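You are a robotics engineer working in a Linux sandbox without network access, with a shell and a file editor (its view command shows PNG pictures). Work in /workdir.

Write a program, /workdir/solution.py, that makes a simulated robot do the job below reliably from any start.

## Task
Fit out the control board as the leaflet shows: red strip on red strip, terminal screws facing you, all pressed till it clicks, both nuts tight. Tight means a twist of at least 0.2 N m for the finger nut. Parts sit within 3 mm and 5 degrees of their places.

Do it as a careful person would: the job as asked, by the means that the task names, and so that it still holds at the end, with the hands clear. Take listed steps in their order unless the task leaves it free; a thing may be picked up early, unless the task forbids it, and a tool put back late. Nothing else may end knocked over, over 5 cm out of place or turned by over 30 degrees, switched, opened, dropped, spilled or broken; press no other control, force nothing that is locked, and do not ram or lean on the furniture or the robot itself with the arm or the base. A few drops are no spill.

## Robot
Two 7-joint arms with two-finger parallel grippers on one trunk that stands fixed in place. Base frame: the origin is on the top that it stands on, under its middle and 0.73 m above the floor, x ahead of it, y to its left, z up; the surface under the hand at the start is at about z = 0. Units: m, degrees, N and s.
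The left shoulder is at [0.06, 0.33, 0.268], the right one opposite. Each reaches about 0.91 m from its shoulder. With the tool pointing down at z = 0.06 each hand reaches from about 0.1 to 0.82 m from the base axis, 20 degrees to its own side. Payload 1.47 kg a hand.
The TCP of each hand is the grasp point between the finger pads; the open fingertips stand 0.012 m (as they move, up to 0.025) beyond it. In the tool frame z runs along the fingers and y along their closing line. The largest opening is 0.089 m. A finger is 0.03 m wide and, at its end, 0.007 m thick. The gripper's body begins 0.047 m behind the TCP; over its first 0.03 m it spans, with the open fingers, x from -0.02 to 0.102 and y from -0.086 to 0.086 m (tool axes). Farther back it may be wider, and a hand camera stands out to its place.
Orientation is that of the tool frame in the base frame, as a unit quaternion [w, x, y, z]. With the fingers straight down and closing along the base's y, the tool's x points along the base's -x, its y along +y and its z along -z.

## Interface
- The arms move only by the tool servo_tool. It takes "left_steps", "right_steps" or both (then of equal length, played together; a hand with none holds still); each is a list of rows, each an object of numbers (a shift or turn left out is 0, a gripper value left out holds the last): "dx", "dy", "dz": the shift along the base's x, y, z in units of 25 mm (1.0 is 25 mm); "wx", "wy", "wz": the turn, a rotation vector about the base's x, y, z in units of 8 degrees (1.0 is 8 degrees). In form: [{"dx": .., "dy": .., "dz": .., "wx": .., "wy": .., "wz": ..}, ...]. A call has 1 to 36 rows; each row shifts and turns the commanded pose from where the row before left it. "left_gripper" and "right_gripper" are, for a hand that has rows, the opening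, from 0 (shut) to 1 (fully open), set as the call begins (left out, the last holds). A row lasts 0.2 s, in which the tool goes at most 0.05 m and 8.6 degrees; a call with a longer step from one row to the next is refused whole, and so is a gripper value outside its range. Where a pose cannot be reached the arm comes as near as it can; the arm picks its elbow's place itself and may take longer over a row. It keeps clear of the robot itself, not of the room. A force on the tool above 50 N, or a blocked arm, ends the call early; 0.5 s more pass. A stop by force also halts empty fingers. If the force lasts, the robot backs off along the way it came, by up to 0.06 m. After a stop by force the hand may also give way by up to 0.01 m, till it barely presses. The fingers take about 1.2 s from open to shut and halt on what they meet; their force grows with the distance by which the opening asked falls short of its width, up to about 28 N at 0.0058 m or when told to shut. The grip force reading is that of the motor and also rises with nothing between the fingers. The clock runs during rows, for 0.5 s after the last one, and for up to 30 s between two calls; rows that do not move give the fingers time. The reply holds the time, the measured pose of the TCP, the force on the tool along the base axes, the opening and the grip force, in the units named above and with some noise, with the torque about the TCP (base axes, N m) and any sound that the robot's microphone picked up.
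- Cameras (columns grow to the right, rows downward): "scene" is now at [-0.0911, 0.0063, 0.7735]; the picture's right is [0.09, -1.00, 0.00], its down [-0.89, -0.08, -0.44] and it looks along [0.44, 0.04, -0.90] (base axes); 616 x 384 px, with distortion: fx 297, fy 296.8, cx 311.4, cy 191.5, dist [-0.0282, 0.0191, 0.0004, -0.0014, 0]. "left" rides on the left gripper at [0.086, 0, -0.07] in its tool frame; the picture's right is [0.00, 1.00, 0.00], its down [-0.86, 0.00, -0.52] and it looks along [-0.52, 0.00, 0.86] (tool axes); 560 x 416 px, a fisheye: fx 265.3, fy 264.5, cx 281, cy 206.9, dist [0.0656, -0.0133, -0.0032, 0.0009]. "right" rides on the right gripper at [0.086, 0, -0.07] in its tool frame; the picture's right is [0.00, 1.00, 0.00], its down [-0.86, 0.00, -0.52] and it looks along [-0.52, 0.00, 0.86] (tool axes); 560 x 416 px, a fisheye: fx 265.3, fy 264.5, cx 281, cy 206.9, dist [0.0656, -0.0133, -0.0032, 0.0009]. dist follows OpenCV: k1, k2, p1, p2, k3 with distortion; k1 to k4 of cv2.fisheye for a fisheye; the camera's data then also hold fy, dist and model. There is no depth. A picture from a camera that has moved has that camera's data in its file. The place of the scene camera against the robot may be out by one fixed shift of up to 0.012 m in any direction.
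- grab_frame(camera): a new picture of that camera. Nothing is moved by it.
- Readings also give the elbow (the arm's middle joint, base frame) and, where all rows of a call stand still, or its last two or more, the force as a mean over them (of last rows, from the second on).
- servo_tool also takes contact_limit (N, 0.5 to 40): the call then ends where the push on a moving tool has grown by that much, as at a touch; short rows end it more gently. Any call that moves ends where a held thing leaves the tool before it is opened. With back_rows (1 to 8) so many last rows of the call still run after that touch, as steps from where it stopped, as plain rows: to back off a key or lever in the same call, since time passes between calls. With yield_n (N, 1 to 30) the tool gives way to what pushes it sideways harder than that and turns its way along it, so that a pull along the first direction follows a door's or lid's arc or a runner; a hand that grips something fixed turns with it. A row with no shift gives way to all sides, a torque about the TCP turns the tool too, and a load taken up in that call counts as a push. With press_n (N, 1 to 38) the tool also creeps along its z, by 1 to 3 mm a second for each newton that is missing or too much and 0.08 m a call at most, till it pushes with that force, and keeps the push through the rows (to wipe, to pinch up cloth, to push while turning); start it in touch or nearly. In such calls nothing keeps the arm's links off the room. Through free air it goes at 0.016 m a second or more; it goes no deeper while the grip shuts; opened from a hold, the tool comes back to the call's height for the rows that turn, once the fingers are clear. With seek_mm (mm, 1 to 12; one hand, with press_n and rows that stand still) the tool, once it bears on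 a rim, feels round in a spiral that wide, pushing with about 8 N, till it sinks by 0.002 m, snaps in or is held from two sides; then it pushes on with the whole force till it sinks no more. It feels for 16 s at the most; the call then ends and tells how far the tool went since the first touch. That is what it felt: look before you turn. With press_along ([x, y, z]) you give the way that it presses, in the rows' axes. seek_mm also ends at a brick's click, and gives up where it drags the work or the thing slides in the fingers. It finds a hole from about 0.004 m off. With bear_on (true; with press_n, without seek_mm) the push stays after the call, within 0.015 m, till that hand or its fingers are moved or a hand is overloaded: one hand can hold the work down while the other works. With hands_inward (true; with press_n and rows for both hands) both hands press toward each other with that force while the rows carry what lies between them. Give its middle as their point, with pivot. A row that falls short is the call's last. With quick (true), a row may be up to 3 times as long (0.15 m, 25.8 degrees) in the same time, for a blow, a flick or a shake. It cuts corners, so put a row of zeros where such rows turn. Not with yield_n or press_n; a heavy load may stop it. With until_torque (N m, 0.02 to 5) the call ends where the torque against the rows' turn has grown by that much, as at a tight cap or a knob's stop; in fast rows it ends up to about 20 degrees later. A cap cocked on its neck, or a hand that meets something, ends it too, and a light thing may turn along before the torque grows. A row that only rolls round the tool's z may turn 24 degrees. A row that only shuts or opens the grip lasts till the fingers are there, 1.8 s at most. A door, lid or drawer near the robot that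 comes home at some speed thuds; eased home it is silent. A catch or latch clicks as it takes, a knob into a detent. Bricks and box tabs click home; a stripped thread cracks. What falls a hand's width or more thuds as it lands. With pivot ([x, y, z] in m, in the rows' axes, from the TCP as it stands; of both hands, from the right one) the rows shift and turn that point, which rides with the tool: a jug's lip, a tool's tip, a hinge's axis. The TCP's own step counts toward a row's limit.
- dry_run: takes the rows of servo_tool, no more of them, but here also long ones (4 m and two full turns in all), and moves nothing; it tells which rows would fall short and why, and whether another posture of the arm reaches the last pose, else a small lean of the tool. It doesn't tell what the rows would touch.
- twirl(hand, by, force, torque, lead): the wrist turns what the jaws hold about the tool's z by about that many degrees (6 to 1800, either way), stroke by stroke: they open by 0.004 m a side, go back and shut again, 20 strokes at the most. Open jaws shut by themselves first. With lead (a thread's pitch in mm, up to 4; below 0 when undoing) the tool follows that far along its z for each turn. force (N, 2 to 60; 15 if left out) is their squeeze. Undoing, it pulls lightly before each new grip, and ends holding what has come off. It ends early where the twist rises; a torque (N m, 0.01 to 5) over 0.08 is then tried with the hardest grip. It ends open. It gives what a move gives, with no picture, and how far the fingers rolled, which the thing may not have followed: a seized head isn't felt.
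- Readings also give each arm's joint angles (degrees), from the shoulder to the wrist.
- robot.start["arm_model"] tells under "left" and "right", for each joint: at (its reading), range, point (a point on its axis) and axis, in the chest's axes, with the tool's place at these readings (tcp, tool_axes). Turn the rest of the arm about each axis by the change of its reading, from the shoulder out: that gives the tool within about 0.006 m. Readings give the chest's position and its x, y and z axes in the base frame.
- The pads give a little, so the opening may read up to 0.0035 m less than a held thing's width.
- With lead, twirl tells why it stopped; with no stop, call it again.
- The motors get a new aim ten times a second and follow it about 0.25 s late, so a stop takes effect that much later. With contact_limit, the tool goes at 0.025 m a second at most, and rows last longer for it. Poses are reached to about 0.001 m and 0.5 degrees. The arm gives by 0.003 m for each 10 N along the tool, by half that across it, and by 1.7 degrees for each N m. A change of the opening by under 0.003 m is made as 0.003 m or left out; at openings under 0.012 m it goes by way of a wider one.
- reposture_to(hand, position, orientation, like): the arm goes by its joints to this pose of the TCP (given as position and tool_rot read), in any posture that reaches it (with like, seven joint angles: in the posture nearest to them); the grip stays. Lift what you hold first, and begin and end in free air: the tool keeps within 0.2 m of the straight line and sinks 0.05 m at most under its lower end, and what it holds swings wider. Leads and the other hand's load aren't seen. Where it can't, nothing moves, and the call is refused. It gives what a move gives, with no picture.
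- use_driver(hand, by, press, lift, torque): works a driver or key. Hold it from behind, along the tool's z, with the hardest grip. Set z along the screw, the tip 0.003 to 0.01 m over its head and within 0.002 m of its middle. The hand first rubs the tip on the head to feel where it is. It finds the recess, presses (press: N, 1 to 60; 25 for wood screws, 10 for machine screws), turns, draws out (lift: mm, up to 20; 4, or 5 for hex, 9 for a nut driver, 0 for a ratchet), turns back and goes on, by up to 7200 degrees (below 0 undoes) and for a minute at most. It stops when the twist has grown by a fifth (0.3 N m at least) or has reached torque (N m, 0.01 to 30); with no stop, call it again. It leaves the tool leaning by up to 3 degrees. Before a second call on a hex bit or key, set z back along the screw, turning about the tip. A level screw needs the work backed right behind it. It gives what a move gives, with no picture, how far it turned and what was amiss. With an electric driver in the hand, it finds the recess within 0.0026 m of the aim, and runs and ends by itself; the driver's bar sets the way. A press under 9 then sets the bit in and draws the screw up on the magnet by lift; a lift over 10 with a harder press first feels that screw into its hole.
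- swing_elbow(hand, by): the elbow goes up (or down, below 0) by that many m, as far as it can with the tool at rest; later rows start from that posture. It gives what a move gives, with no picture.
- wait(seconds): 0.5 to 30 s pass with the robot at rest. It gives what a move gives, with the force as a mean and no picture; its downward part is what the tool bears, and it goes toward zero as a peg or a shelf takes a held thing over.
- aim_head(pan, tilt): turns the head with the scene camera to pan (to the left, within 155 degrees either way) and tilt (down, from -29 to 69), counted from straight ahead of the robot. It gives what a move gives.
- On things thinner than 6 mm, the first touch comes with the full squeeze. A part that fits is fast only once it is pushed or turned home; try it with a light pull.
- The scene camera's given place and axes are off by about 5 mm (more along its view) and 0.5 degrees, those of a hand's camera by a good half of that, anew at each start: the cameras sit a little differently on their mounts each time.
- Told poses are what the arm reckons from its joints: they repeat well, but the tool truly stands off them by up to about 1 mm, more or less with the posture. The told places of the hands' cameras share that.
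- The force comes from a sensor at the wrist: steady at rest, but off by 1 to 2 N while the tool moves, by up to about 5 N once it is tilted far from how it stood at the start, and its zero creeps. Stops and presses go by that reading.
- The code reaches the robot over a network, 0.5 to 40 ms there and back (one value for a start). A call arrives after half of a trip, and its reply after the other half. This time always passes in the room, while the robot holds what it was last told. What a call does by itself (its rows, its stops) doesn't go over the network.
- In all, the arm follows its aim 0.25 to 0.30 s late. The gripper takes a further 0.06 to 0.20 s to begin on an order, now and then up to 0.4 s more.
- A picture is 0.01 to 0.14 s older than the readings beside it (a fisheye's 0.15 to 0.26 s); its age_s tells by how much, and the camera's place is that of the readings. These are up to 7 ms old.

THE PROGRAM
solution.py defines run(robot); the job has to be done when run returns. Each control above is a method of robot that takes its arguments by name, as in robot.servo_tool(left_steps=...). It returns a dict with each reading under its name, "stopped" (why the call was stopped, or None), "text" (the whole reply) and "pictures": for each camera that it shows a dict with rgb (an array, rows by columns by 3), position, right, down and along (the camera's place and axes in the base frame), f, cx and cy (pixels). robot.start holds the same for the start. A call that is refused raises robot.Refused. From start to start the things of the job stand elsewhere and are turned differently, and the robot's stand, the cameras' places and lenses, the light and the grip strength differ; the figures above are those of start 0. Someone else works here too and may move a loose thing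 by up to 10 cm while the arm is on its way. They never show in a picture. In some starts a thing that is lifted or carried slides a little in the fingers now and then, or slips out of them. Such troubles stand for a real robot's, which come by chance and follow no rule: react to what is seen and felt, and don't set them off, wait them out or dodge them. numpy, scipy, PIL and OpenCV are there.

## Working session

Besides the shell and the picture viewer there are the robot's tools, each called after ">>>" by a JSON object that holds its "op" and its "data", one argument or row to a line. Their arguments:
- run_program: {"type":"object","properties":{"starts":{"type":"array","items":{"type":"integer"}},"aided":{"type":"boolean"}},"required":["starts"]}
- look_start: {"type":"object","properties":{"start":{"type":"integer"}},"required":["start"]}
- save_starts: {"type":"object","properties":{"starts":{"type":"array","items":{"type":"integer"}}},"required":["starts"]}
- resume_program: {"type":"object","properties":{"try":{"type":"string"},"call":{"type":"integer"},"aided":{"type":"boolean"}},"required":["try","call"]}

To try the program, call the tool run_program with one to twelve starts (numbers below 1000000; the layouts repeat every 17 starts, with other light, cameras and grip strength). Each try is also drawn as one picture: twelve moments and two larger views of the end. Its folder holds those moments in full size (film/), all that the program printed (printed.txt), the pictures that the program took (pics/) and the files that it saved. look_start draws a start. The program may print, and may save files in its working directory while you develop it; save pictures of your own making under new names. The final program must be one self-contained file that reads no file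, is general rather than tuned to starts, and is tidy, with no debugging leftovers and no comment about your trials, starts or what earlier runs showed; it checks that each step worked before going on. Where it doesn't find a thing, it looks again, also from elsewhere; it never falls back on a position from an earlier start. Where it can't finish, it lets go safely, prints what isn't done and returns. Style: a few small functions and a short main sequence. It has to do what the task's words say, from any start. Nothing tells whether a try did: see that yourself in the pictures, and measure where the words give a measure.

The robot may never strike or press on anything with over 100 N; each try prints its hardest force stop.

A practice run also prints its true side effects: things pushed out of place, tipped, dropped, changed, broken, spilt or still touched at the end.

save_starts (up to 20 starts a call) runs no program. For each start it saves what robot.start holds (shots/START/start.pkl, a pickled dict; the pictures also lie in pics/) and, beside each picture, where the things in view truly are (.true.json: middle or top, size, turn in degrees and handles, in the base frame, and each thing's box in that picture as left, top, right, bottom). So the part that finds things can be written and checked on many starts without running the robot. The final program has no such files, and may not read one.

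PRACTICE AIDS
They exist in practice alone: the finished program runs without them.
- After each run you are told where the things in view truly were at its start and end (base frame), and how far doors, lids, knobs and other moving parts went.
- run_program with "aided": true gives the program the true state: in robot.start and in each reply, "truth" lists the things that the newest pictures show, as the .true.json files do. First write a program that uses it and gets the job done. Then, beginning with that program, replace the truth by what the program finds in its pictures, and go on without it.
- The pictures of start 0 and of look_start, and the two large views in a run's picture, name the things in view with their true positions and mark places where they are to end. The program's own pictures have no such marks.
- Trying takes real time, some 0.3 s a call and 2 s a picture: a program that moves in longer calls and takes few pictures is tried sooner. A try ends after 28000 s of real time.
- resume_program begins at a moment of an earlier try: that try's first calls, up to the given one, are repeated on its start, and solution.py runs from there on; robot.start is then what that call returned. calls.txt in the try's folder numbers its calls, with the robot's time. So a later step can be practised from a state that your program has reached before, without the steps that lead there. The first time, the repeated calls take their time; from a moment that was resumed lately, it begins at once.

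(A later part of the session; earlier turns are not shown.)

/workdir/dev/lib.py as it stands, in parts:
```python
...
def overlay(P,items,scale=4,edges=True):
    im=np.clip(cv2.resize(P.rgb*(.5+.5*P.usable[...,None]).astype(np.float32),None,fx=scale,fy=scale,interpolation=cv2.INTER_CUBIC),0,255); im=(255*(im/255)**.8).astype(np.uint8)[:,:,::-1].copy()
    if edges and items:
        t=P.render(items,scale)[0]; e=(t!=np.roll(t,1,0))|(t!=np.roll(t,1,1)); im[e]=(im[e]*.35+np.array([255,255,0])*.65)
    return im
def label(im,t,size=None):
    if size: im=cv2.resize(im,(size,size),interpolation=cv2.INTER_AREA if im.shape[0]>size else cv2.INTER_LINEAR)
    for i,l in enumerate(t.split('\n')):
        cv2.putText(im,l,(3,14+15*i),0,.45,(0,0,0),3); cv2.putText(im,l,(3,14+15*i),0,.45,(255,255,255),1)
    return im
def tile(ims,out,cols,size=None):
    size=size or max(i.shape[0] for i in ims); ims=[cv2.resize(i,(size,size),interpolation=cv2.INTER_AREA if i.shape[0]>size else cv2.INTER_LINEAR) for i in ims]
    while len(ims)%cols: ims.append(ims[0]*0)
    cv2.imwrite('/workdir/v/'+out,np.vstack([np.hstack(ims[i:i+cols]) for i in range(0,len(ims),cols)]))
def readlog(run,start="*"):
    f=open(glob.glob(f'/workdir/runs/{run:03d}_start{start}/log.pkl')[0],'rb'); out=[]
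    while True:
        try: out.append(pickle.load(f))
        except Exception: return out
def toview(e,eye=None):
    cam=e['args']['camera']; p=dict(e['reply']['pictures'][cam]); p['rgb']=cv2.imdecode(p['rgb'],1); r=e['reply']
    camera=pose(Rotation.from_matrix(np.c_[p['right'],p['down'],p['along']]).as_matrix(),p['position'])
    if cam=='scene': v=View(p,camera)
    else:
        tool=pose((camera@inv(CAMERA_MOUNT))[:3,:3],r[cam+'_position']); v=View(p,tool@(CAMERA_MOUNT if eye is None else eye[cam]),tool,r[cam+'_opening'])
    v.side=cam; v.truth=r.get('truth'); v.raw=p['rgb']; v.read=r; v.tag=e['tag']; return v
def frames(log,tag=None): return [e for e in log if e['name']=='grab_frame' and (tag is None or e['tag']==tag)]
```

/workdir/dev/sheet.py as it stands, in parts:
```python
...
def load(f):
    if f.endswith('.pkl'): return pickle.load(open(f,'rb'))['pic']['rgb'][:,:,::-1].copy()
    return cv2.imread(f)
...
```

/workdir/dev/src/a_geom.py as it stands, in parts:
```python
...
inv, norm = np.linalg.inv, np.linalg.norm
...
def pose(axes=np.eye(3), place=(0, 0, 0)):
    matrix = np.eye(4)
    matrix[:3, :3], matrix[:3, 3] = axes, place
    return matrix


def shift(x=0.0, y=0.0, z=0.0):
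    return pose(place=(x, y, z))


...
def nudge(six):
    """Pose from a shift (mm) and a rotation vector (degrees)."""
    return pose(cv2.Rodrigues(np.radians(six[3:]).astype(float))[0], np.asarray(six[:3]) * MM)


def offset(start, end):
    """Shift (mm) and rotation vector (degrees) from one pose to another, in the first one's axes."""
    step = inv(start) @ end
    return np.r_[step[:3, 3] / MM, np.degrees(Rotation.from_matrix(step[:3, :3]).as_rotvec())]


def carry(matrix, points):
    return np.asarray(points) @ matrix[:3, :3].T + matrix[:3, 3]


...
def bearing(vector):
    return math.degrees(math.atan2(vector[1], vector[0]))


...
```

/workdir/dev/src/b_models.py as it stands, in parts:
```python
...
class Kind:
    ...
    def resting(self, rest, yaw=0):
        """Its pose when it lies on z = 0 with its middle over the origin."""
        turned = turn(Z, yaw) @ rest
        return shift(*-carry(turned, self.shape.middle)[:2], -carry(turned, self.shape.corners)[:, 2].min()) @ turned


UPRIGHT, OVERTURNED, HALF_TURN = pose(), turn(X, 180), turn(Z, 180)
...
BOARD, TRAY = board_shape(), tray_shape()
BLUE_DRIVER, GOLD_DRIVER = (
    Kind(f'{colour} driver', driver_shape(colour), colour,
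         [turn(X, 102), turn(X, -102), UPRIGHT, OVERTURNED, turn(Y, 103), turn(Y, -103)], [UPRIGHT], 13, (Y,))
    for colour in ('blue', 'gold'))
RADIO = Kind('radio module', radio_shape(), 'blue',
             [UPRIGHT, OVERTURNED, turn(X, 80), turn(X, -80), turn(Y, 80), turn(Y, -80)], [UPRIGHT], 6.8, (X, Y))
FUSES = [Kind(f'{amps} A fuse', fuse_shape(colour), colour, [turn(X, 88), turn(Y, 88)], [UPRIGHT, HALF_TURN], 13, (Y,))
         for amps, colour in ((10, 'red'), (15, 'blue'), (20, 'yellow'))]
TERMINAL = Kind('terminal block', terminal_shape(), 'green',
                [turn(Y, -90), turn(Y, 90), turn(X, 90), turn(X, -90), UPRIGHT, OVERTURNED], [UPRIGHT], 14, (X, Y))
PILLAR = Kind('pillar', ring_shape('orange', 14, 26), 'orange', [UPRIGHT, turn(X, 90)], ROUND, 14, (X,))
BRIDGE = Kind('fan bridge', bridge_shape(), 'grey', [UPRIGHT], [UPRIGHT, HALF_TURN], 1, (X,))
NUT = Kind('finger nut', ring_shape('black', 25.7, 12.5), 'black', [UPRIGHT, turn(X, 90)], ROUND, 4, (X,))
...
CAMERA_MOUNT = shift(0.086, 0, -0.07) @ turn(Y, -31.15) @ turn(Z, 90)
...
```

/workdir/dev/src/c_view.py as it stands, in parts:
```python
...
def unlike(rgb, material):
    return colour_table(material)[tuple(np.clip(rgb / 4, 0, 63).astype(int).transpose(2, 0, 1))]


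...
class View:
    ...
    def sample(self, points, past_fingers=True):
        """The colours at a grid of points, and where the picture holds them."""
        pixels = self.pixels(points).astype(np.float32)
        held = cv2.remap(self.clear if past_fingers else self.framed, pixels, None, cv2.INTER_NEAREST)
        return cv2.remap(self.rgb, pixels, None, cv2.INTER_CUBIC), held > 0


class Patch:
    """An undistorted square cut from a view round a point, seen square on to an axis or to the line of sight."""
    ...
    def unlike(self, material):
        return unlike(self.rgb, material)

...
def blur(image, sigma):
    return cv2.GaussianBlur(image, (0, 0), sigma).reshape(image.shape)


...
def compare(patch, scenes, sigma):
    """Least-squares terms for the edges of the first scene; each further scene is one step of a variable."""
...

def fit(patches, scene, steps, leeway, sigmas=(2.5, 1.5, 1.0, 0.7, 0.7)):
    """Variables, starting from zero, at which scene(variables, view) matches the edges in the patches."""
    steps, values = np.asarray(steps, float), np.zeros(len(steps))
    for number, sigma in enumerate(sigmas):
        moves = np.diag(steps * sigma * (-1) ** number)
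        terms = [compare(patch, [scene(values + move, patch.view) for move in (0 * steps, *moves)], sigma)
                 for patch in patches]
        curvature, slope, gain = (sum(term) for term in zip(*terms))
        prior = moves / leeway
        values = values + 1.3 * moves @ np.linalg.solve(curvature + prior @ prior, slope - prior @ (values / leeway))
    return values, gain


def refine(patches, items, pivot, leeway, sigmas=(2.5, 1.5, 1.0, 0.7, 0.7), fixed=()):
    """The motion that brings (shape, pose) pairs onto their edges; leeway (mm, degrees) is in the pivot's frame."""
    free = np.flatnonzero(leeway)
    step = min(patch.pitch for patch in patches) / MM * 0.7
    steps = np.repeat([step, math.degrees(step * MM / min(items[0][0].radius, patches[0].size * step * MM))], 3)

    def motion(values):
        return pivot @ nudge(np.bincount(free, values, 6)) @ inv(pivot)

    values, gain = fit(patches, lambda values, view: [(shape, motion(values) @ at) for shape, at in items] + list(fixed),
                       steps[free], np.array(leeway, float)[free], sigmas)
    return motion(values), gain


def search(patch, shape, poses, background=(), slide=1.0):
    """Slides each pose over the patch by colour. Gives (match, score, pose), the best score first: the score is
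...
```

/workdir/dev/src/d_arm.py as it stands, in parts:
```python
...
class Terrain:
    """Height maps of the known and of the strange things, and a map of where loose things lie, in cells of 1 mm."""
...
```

```bash
cd /workdir/dev; export OMP_NUM_THREADS=1 OPENBLAS_NUM_THREADS=1
python - <<'E'
p='lib.py'; s=open(p).read()
s=s.replace("""        except Exception: return out""","""        except Exception: return out
        e=out[-1]
        if e['name']=='grab_frame' and 'refused' not in e['reply']: e['reply']={**last,**e['reply']}
        elif e['name']!='note' and 'time_s' in e['reply']: last=e['reply']""")
open(p,'w').write(s)
E
python - <<'E'
from lib import *
for st in (3,5):
  log=readlog(8,st)
  for b in frames(log):
    if b['args']['camera']!='scene' and b['tag']!='close':
        sd=b['args']['camera']; p=b['reply']['pictures'][sd]; cam=pose(Rotation.from_matrix(np.c_[p['right'],p['down'],p['along']]).as_matrix(),p['position'])
        print(st,sd,((cam@inv(CAMERA_MOUNT))[:3,3]-b['reply'][sd+'_position'])*1000,b['reply'][sd+'_position'],b['reply'][sd+'_joint angles'])
E
```

```text
3 left [ 1.394 -0.163  1.417] [0.3, 0.1, 0.2505] [52.1, -45.2, 1.7, 158.1, -23.5, 49.1, 56.2]
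3 left [ 1.06  -0.11   1.409] [0.3302, 0.4001, 0.2497] [-17.8, -57.3, -0.7, 161.4, 5.8, 58.8, -20.5]
3 left [ 1.025 -0.085  1.482] [0.2197, 0.0901, 0.2499] [46.0, -43.7, 0.0, 151.8, 15.2, 67.1, -74.4]
3 left [0.857 0.233 1.409] [0.2401, 0.5193, 0.2507] [-35.0, -48.9, 0.7, 154.0, -14.7, 71.8, 79.7]
3 left [1.174 0.26  1.208] [0.33, 0.2201, 0.2503] [29.1, -34.9, 0.4, 144.4, -10.0, 73.3, 107.6]
3 right [ 0.618 -0.103 -0.076] [0.3002, -0.0999, 0.25] [52.2, -45.7, 1.4, 158.6, -23.7, 48.4, 56.4]
3 right [ 0.7   -0.031 -0.124] [0.3306, -0.3991, 0.25] [-17.8, -57.0, -0.4, 161.2, 5.9, 58.8, -20.3]
3 right [ 0.249  0.14  -0.148] [0.2201, -0.0899, 0.25] [45.9, -43.6, 0.1, 151.8, 15.2, 67.0, -74.3]
3 right [ 0.217 -0.151  0.142] [0.2399, -0.52, 0.2499] [-35.0, -49.1, 0.7, 154.3, -15.0, 71.4, 79.8]
3 right [ 0.304 -0.195  0.028] [0.3297, -0.2208, 0.2499] [29.1, -35.1, 0.3, 144.6, -9.9, 73.2, 107.4]
3 right [-0.229 -0.069  0.03 ] [0.2892, -0.0404, 0.1099] [55.2, -7.9, -3.7, 147.0, -0.5, 41.1, -126.3]
3 right [ 0.291  0.128 -0.191] [0.2627, -0.0828, 0.1099] [49.8, -17.9, 0.9, 156.6, 0.4, 41.4, -68.0]
3 right [ 0.249  0.128 -0.039] [0.2123, -0.0823, 0.1101] [57.0, -24.7, 1.7, 162.0, 0.7, 42.6, -0.4]
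3 right [ 0.4   -0.204  0.014] [0.1899, -0.0391, 0.1098] [63.7, -18.5, 2.4, 157.2, 1.2, 40.9, 66.6]
3 right [ 0.627 -0.048  0.161] [0.2154, 0.0035, 0.1091] [63.4, -8.3, 1.7, 147.7, 0.0, 40.5, 126.8]
3 left [ 0.753 -0.039  1.475] [0.2894, -0.0427, 0.1093] [54.8, 4.0, 3.5, 133.6, 0.2, 42.3, -126.3]
3 left [ 0.793 -0.405  1.272] [0.2663, 0.0011, 0.1099] [53.4, -4.7, 4.5, 143.7, 0.4, 40.8, -66.6]
3 left [ 1.371 -0.297  1.383] [0.2175, 0.0047, 0.1102] [58.6, -9.6, 5.7, 148.8, 1.4, 40.8, -1.1]
3 left [ 1.223 -0.147  1.105] [0.189, -0.0362, 0.1098] [61.6, -4.5, 9.1, 143.4, 1.1, 41.2, 65.8]
3 left [1.033 0.329 1.13 ] [0.2106, -0.081, 0.11] [59.5, 4.1, 10.4, 133.4, -0.9, 42.6, 126.3]
5 left [-0.642 -0.371  1.433] [0.3007, 0.1001, 0.2496] [51.9, -45.6, 1.5, 158.7, -23.6, 48.2, 56.1]
5 left [-0.241 -0.353  1.539] [0.33, 0.4001, 0.2499] [-18.0, -57.1, -0.6, 161.2, 6.0, 58.9, -20.7]
5 left [-0.98  -0.4    1.488] [0.2209, 0.09, 0.2498] [46.1, -43.2, -0.5, 151.6, 15.2, 67.2, -74.5]
5 left [-0.67   0.158  1.353] [0.2396, 0.5201, 0.2508] [-35.0, -49.0, 0.5, 154.1, -14.9, 71.6, 79.7]
5 left [-0.722 -0.075  1.181] [0.3299, 0.2198, 0.2504] [29.1, -35.0, 0.5, 144.5, -9.9, 73.2, 107.6]
5 right [ 0.228 -0.298  0.285] [0.3003, -0.1008, 0.2499] [51.8, -45.5, 1.9, 158.4, -23.7, 48.8, 56.6]
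5 right [0.236 0.235 0.089] [0.3299, -0.3992, 0.2502] [-17.7, -57.3, -0.5, 161.3, 5.8, 58.9, -20.2]
5 right [-0.135  0.136  0.165] [0.2198, -0.0899, 0.2494] [46.0, -43.6, 0.0, 151.9, 15.3, 66.9, -74.4]
5 right [-0.218 -0.337  0.331] [0.2399, -0.5195, 0.2491] [-35.2, -49.0, 0.7, 154.3, -14.6, 71.5, 79.4]
5 right [-0.16  -0.204  0.201] [0.3307, -0.2208, 0.2503] [29.2, -35.2, 0.2, 144.6, -10.1, 73.0, 107.3]
5 right [-0.44  -0.061 -0.068] [0.342, -0.0484, 0.1108] [47.5, -3.0, -2.6, 141.6, 0.0, 41.1, -126.4]
5 right [-0.148  0.33  -0.144] [0.3097, -0.0873, 0.1103] [42.2, -12.1, 2.1, 151.3, 0.7, 40.8, -67.7]
5 right [-0.283  0.02   0.057] [0.261, -0.0796, 0.1097] [49.5, -17.5, 1.7, 156.2, 1.1, 41.6, -0.8]
5 right [ 0.478 -0.142  0.037] [0.2422, -0.0331, 0.1099] [56.4, -12.0, 2.2, 151.2, 0.5, 40.9, 67.1]
5 right [ 0.169 -0.456 -0.472] [0.274, 0.0059, 0.1104] [49.9, -2.9, 7.6, 141.6, 0.6, 41.2, 125.8]
5 left [-1.262 -0.547  1.545] [0.3427, -0.0384, 0.1101] [53.4, 8.5, -0.8, 127.6, -0.1, 43.9, -125.2]
5 left [-0.729 -0.444  1.138] [0.3158, 0.0037, 0.1102] [54.2, 0.0, -2.3, 138.2, -0.3, 41.7, -65.8]
5 left [-0.556 -0.29   1.151] [0.2657, 0.0016, 0.1099] [54.6, -4.6, 3.3, 143.5, 0.7, 41.2, -0.4]
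5 left [-0.31  -0.254  1.257] [0.2429, -0.0425, 0.1093] [54.7, 0.1, 9.1, 138.5, 0.1, 41.2, 65.8]
5 left [-0.764 -0.015  1.183] [0.269, -0.0847, 0.1109] [62.5, 8.4, 0.7, 127.6, -0.1, 44.0, 125.4]
```

```bash
cd /workdir/dev; export OMP_NUM_THREADS=1 OPENBLAS_NUM_THREADS=1
cat > t_b.py <<'E'
from lib import *
ims=[]
for st in (3,5,12):
    log=readlog(8,st); V=[toview(e) for e in frames(log,'survey')]
    t=Terrain(); grid=np.dstack([np.indices((500,850)).transpose(1,2,0)*.002+t.CORNER,np.full((500,850),.003)])
    best=np.ones((500,850),np.float32); seen=np.zeros((500,850),bool); mos=np.zeros((500,850,3),np.float32); q=np.zeros((500,850))
    t0=time.time()
    for v in V:
        rgb,ok=v.sample(grid); d=grid-v.camera[:3,3]; steep=-d[...,2]/norm(d,axis=-1); ok&=steep>.5
        u=unlike(blur(rgb,.7),'wood'); best=np.where(ok,np.minimum(best,u),best); seen|=ok
        w=ok*steep**12; mos+=rgb*w[...,None]; q+=w
    print(time.time()-t0)
    a=np.clip(mos/(q[...,None]+1e-9),0,255).astype(np.uint8)[::-1,::-1,::-1]; b=np.dstack([best*255]*3).astype(np.uint8); b[~seen]=(128,0,0)
    ims.append(np.hstack([a,b[::-1,::-1]])[60:])
cv2.imwrite('/workdir/v/a.png',np.vstack(ims))
E
python t_b.py
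```

```text
0.4662652015686035
0.3365628719329834
0.533294677734375
```

View /workdir/v/a.png

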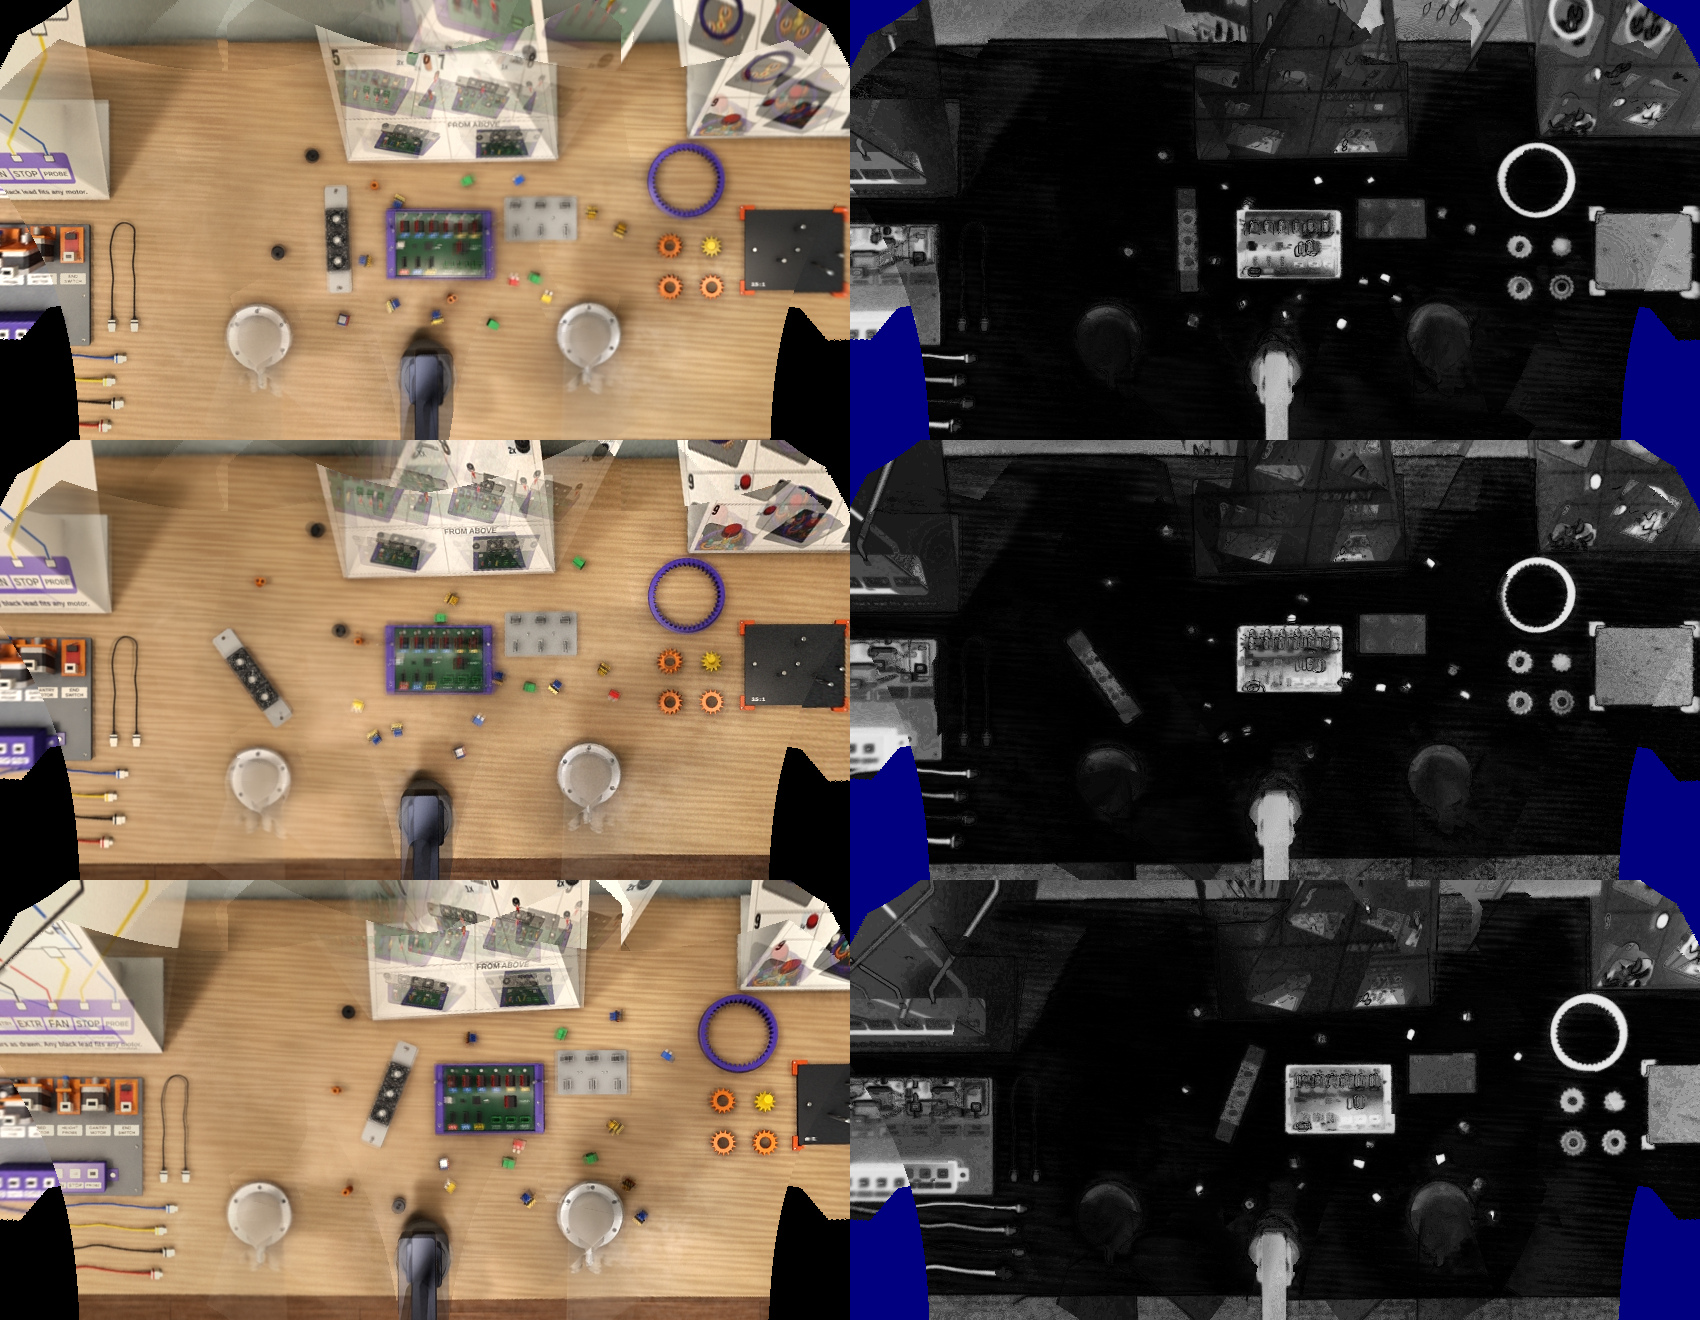

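```bash
cd /workdir/dev; export OMP_NUM_THREADS=1 OPENBLAS_NUM_THREADS=1
cat >> src/e_bench.py <<'E'


def calibrate(views, board):
    """The hand camera's true place on the tool, and the board's pose, from pictures of the board."""
    board = refine([Patch(view, board[:3, 3], 0.13, pitch=0.002) for view in views], [(BOARD, board)], board,
                   (20, 20, 0, 0, 0, 10), (3, 2, 1))[0] @ board

    def placed(values):
        return board @ nudge([values[0], values[1], 0, 0, 0, values[2]])

    def scene(values, view):
        return [(BOARD, view.tool @ inv(nudge(values[3:])) @ inv(view.tool) @ placed(values))]

    values, _ = fit([Patch(view, carry(board, 0.015 * Z), 0.115, pitch=0.0009) for view in views], scene,
                    (0.5, 0.5, 0.4, 0.5, 0.5, 0.8, 0.3, 0.3, 0.3), np.array([10, 10, 5, 3, 3, 3, 1, 1, 1]),
                    (2.5, 1.5, 1.0, 0.7))
    return nudge(values[3:]) @ CAMERA_MOUNT, placed(values)
E
cat >> lib.py <<'E'
def calib(run,st):
    f=f'/workdir/v/cal_{run}_{st}.pkl'
    if os.path.exists(f): return pickle.load(open(f,'rb'))
    log=readlog(run,st); board=[e for e in log if e['name']=='note' and e['what']=='board'][0]['data']['pose']; eye={}
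    for sd in ('right','left'):
        V=[toview(e) for e in frames(log,'cal') if e['args']['camera']==sd]; t=time.time()
        eye[sd],board=calibrate(V,board); print(st,sd,offset(pose(),eye[sd]@inv(CAMERA_MOUNT)),board[:2,3]*1000,round(bearing(board[:,0]),2),round(time.time()-t))
    pickle.dump((eye,board),open(f,'wb')); return eye,board
NAMES={'blue motor driver':BLUE_DRIVER,'gold motor driver':GOLD_DRIVER,'radio module':RADIO,'ten amp fuse':FUSES[0],'fifteen amp fuse':FUSES[1],'twenty amp fuse':FUSES[2],'terminal block':TERMINAL,'bridge pillar':PILLAR,'fan bridge':BRIDGE,'finger nut':NUT}
E
python - <<'E'
from lib import *
for st in (3,5,12):
    eye,board=calib(8,st)
    for e in frames(readlog(8,st),'cal'):
        v=toview(e,eye); m,g=refine([Patch(v,carry(board,.015*Z),.115,pitch=.0009)],[(BOARD,board)],board,(3,3,3,0,0,2),(1,.7)); print('  ',v.side,offset(board,m@board)[[0,1,2,5]],round(g))
E
```

```text
3 right [ 0.757  0.377 -0.555 -0.741 -0.061  0.062] [239.959 -31.924] -0.15 8
3 left [-2.425  0.823 -0.513 -0.11  -0.378  0.132] [240.636 -30.221] 0.04 8
   right [ 0.108 -0.654 -0.319 -0.051] 22678
   right [-0.903 -0.295 -0.205 -0.048] 15620
   right [-1.202  0.467 -0.778  0.234] 13489
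   right [-0.312  0.776 -0.439  0.054] 16523
   right [ 0.441  1.005 -0.972 -0.054] 19292
   left [-0.442  0.088 -0.243  0.003] 29126
   left [-0.117  0.034 -0.153 -0.05 ] 26887
   left [ 0.04  -0.049 -0.026 -0.107] 23936
   left [ 0.168  0.115 -0.114 -0.059] 25671
   left [-0.03   0.202 -0.118  0.029] 21647
5 right [ 0.855  0.099  0.15  -0.493 -0.106  0.139] [290.483 -32.391] -0.16 8
5 left [-0.472  0.918  4.71  -0.55  -0.404  0.048] [290.119 -30.32 ] -0.13 7
   right [ 0.92  -0.513 -0.825 -0.031] 17709
   right [-0.116 -0.606 -0.542  0.005] 17132
   right [-0.776  0.001 -1.231  0.142] 15619
   right [-0.358  0.584 -0.722  0.114] 16620
   right [ 0.69   1.023 -0.774 -0.01 ] 17159
   left [ 0.008 -0.03   0.241 -0.011] 29829
   left [ 0.099 -0.368  0.703 -0.016] 24494
   left [-0.226 -0.101  0.503 -0.051] 22136
   left [0.09  0.355 0.118 0.008] 26058
   left [-0.263  0.362  0.52   0.1  ] 19921
12 right [ 0.496  0.158 -0.14   0.189  0.184 -0.035] [ 305.991 -123.088] 0.8 7
12 left [ 0.233  0.643 -1.099  0.462  0.163  0.026] [ 302.938 -124.459] 0.87 7
   right [-0.272 -0.055  0.226 -0.048] 1634
   right [ 0.153  0.062 -0.581 -0.07 ] 1812
   right [-0.461  0.055 -1.191 -0.006] 3599
   right [-0.175  0.088 -0.787  0.016] 2618
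   right [-0.23  -0.273  0.107 -0.087] 1761
   left [-0.137 -0.23  -0.232 -0.069] 2627
   left [-0.211 -0.125 -0.199  0.006] 1746
   left [-0.225 -0.326  0.15  -0.072] 1726
   left [-0.297 -0.147  0.186 -0.068] 3513
   left [-0.411 -0.085  0.486 -0.064] 2280
```

```bash
cd /workdir/dev; export OMP_NUM_THREADS=1 OPENBLAS_NUM_THREADS=1
python - <<'E'
p='src/c_view.py'; s=open(p).read()
old=s[s.index("def fit(patches"):s.index("def refine(")]
new='''def fit(patches, scene, steps, leeway, sigmas):
    """Variables, starting from zero, at which scene(variables, view) matches the edges in the patches."""
    steps, values = np.asarray(steps, float), np.zeros(len(steps))
    for sigma in sigmas:
        for _ in range(5):
            steps = -steps
            moves = np.diag(steps * sigma)
            terms = [compare(patch, [scene(values + move, patch.view) for move in (0 * steps, *moves)], sigma)
                     for patch in patches]
            curvature, slope, gain = (sum(term) for term in zip(*terms))
            prior = moves / leeway
            update = 1.3 * np.linalg.solve(curvature + prior @ prior, slope - prior @ (values / leeway))
            values = values + moves @ update
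            if np.abs(update).max() < 0.4:
                break
    return values, gain


'''
s=s.replace(old,new).replace("sigmas=(2.5, 1.5, 1.0, 0.7, 0.7), fixed","sigmas=(2.1, 1.2, 0.7), fixed"); open(p,'w').write(s)
p='src/e_bench.py'; s=open(p).read()
s=s.replace('''    board = refine([Patch(view, board[:3, 3], 0.13, pitch=0.002) for view in views], [(BOARD, board)], board,
                   (20, 20, 0, 0, 0, 10), (3, 2, 1))[0] @ board
''','''    spotted = [search(Patch(view, board[:3, 3], 0.14, Z, 0.0015), BOARD, [board], slide=0.03)[0][2] for view in views]
    board = pose(board[:3, :3], np.median(spotted, 0)[:3, 3])
''').replace("(2.5, 1.5, 1.0, 0.7))","(2.1, 1.2, 0.7))"); open(p,'w').write(s)
E
rm ../v/cal_*; python - <<'E'
from lib import *
for st in (3,5,12):
    eye,board=calib(8,st)
    for e in frames(readlog(8,st),'cal'):
        v=toview(e,eye); m,g=refine([Patch(v,carry(board,.015*Z),.115,pitch=.0009)],[(BOARD,board)],board,(3,3,3,0,0,2),(1,.7)); print('  ',v.side,offset(board,m@board)[[0,1,2,5]],round(g))
E
```

```text
3 right [ 0.833  2.387 -2.245 -0.43   0.183  0.103] [240.184 -29.692] -0.1 10
3 left [-2.725  0.638 -0.697 -0.193 -0.333  0.193] [240.536 -30.087] -0.08 10
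   right [-0.069  0.281  0.038 -0.019] 28662
   right [-0.418  0.465  0.165 -0.084] 21954
   right [-0.376  0.327 -0.05   0.117] 19615
   right [-0.161  0.346 -0.179  0.089] 24115
   right [-0.448  0.372 -0.141 -0.046] 22020
   left [-0.138  0.016 -0.09   0.011] 30869
   left [ 0.067  0.081  0.034 -0.001] 27082
   left [ 0.043 -0.02   0.154 -0.051] 24343
   left [ 0.069  0.006 -0.029 -0.016] 26066
   left [ 0.015 -0.126  0.103  0.076] 21771
5 right [ 1.968  1.345 -2.049 -0.424  0.067  0.11 ] [290.383 -29.919] -0.1 9
5 left [-0.461  0.819  5.17  -0.663 -0.456  0.065] [290.069 -30.281] -0.16 10
   right [0.257 0.376 0.013 0.004] 27277
   right [ 0.192  0.135  0.199 -0.009] 21528
   right [ 0.503  0.409 -0.208  0.135] 20551
   right [ 0.185  0.296 -0.118  0.085] 24916
   right [ 0.31   0.331  0.045 -0.024] 23284
   left [ 0.145  0.062  0.013 -0.005] 29628
   left [ 0.085 -0.341  0.457 -0.019] 24651
   left [-0.35  -0.167  0.142 -0.06 ] 22399
   left [ 0.098  0.201 -0.145  0.038] 25700
   left [-0.103  0.2    0.188  0.091] 19863
12 right [-2.27   1.915 -2.415 -0.129 -0.402  0.163] [ 289.984 -130.047] 0.2 8
12 left [ 0.658 -1.18  -5.214  0.273  0.253 -0.037] [ 290.697 -129.277] 0.12 10
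   right [-0.754 -0.795 -0.068  0.05 ] 26324
   right [-0.689 -0.577  0.197  0.024] 23701
   right [-0.706 -0.806 -0.252  0.062] 26067
   right [-0.608 -0.677 -0.174  0.078] 26880
   right [-0.75  -0.732 -0.009  0.073] 21944
   left [-0.006  0.11  -0.028  0.004] 27640
   left [ 0.065 -0.081  0.018  0.044] 23701
   left [-0.101  0.004 -0.402 -0.037] 21662
   left [ 0.051  0.088 -0.003  0.027] 25425
   left [ 0.029 -0.106  0.018 -0.04 ] 24978
```

```bash
cd /workdir/dev; export OMP_NUM_THREADS=1 OPENBLAS_NUM_THREADS=1
cat > t_c.py <<'E'
from lib import *
ims=[]; res=[]
for st in (3,5,12):
    eye,board=calib(8,st); log=readlog(8,st)
    for a,e in zip(log,log[1:]):
        if a['name']=='note' and a['what']=='target':
            t=a['data']['t']; kind=NAMES.get(t['name'])
            if kind is None: continue
            v=toview(e,eye); c=np.array(t['centre']); t0=time.time()
            P=Patch(v,c,kind.shape.radius+.016,Z,kind.shape.radius/22)
            poses=[shift(c[0],c[1],0)@kind.resting(r,y) for r in kind.rests for y in range(0,360,15 if kind is not BRIDGE else 5)]
            R=search(P,kind.shape,poses,[(BOARD,board)],.01); t1=time.time()
            m,sc,pl=R[0]; mid=carry(pl,kind.shape.middle)
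            Q=Patch(v,mid,kind.shape.radius+.005)
            mo,g=refine([Q],[(kind.shape,pl)],shift(*mid),(3,3,.5,2,2,10)); f=mo@pl
            ims.append(label(overlay(Q,[(kind.shape,f)],3),f'{st} m{m:.2f} s{sc:.0f} g{g:.0f}\n'+str(np.round((carry(f,kind.shape.middle)-c)*1000,1)),200))
            res.append((st,t['name'],e,f)); print(st,t['name'],round(t1-t0,2),round(time.time()-t1,2),P.size,Q.size) if st==3 else 0
tile(ims,'a.png',9,200); pickle.dump(res,open('/workdir/v/res.pkl','wb'))
E
python t_c.py
```

```text
3 blue motor driver 0.69 0.16 87 80
3 blue motor driver 0.44 0.2 87 81
3 bridge pillar 0.1 0.1 91 75
3 blue motor driver 0.44 0.13 87 81
3 radio module 0.26 0.13 79 50
3 fan bridge 0.16 3.97 50 429
3 gold motor driver 0.42 0.13 87 78
3 gold motor driver 0.44 0.21 87 79
3 twenty amp fuse 0.03 0.04 56 35
3 terminal block 0.24 0.09 93 59
3 fifteen amp fuse 0.07 0.02 92 57
3 ten amp fuse 0.07 0.1 95 69
3 terminal block 0.23 0.14 93 71
3 terminal block 0.17 0.08 93 71
3 bridge pillar 0.07 0.12 91 72
3 blue motor driver 0.37 0.24 87 79
```

View /workdir/v/a.png

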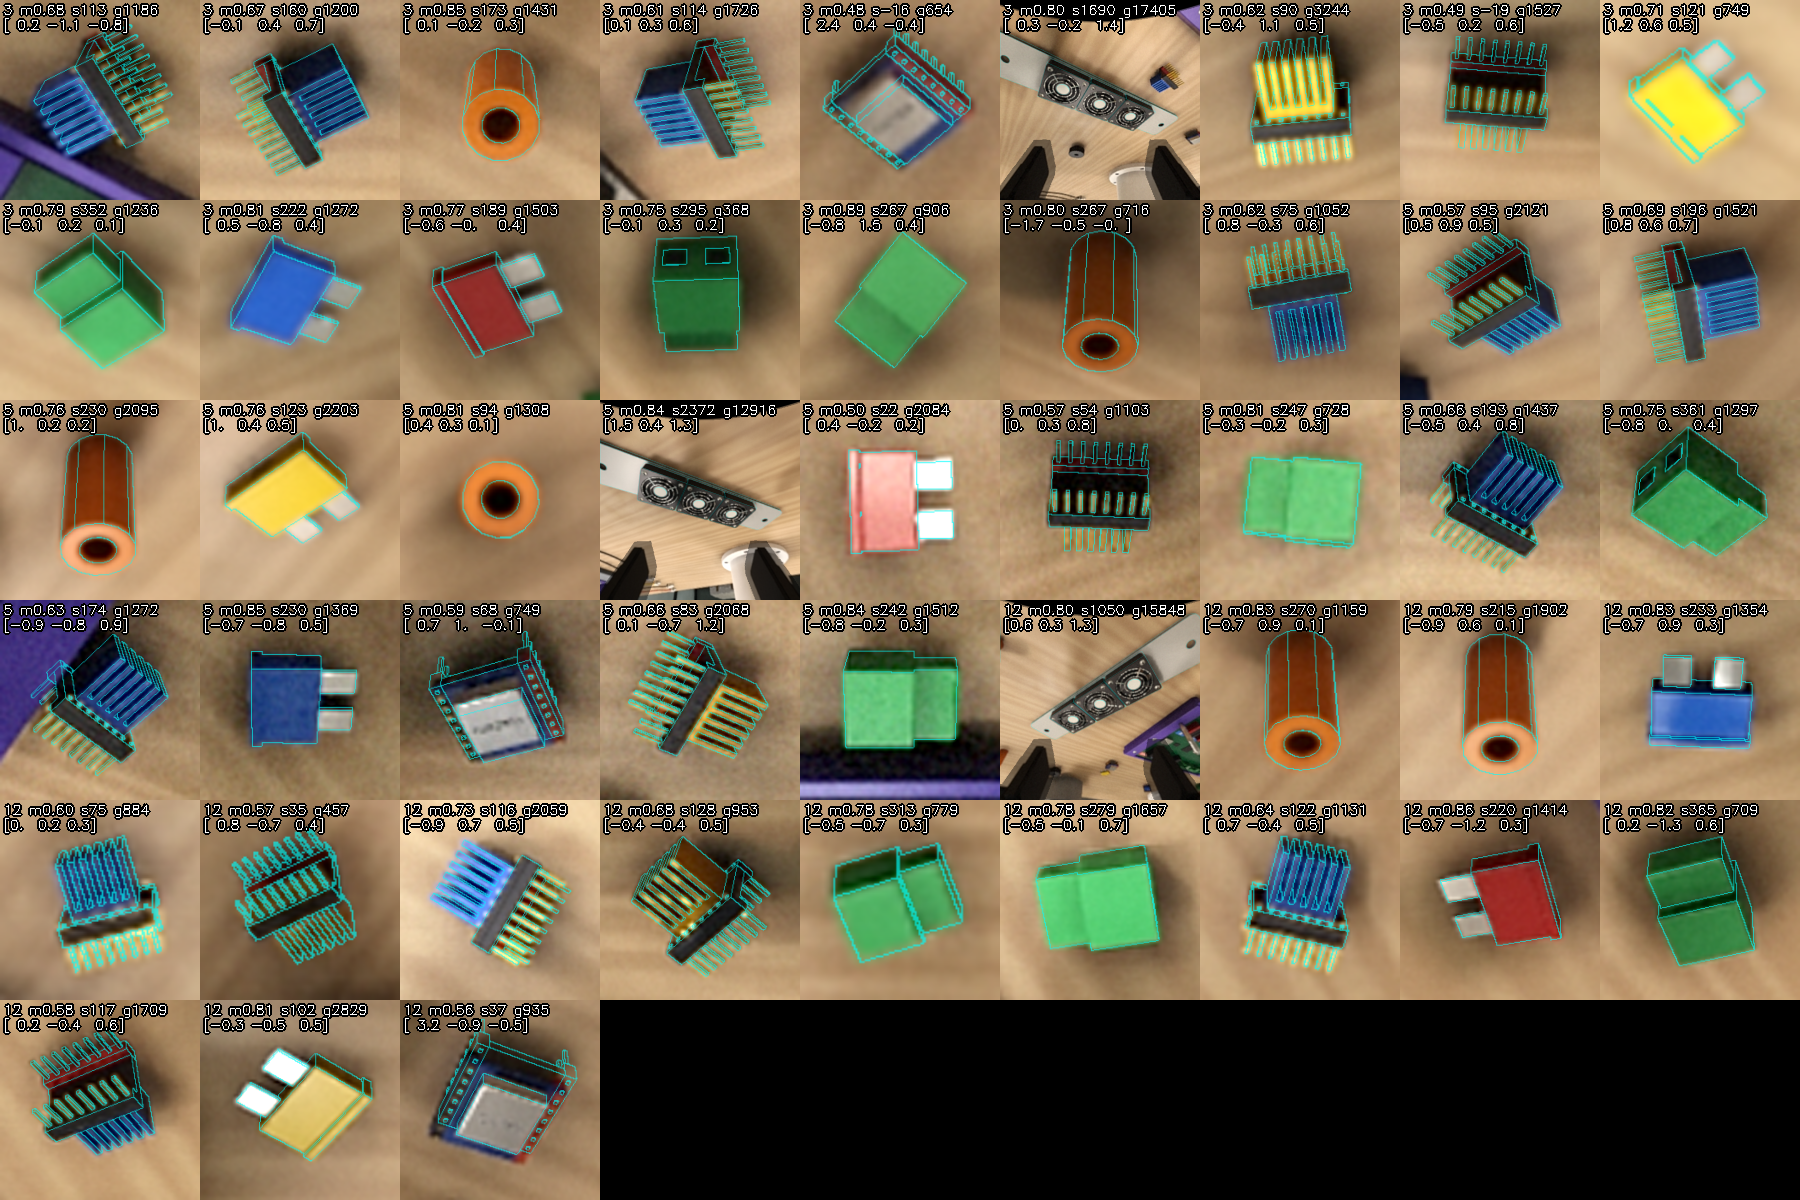

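```bash
cd /workdir/dev; export OMP_NUM_THREADS=1 OPENBLAS_NUM_THREADS=1
cat > t_d.py <<'E'
from lib import *
ims=[]
for st in (3,5,12):
    eye,board=calib(8,st); log=readlog(8,st)
    t=[a['data']['t'] for a in log if a['name']=='note' and a['what']=='target' and a['data']['t']['name']=='radio module'][0]; c=np.array(t['centre'])
    V=[toview(e,eye) for e in frames(log) if e['args']['camera']!='scene']
    P=[Patch(v,c,.02) for v in V if norm(v.camera[:3,3]-c)<.3]; P=sorted([p for p in P if p.usable.all()],key=lambda p:-p.size)[:3]
    pl=shift(c[0],c[1],0)@RADIO.resting(UPRIGHT,t['yaw']-90)
    mo,g=refine(P,[(RADIO.shape,pl)],shift(*c),(3,3,.5,2,2,10)); print(offset(pl,mo@pl),g,t)
    for p in P: ims+=[overlay(p,[],6),overlay(p,[(RADIO.shape,mo@pl)],6)]
tile(ims,'a.png',6,300)
E
python t_d.py
```

```text
[ 1.096  0.707  0.848 -0.445  0.719 -0.328] 2727.0699436177597 {'name': 'radio module', 'centre': [0.09, 0.164, 0.007], 'size': [0.02, 0.02, 0.014], 'yaw': 75.0, 'tilt': 0, 'foot_top_z': [0.0, 0.014]}
[ 0.208  0.012  1.037 -1.743 -0.571  0.583] 2922.039984470988 {'name': 'radio module', 'centre': [0.106, -0.067, 0.007], 'size': [0.02, 0.02, 0.014], 'yaw': 109.0, 'tilt': 0, 'foot_top_z': [0.0, 0.014]}
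[-0.188 -0.471  0.883 -0.056  0.061 -0.532] 6336.411540865172 {'name': 'radio module', 'centre': [0.164, -0.04, 0.007], 'size': [0.02, 0.02, 0.014], 'yaw': 97.0, 'tilt': 0, 'foot_top_z': [0.0, 0.014]}
```

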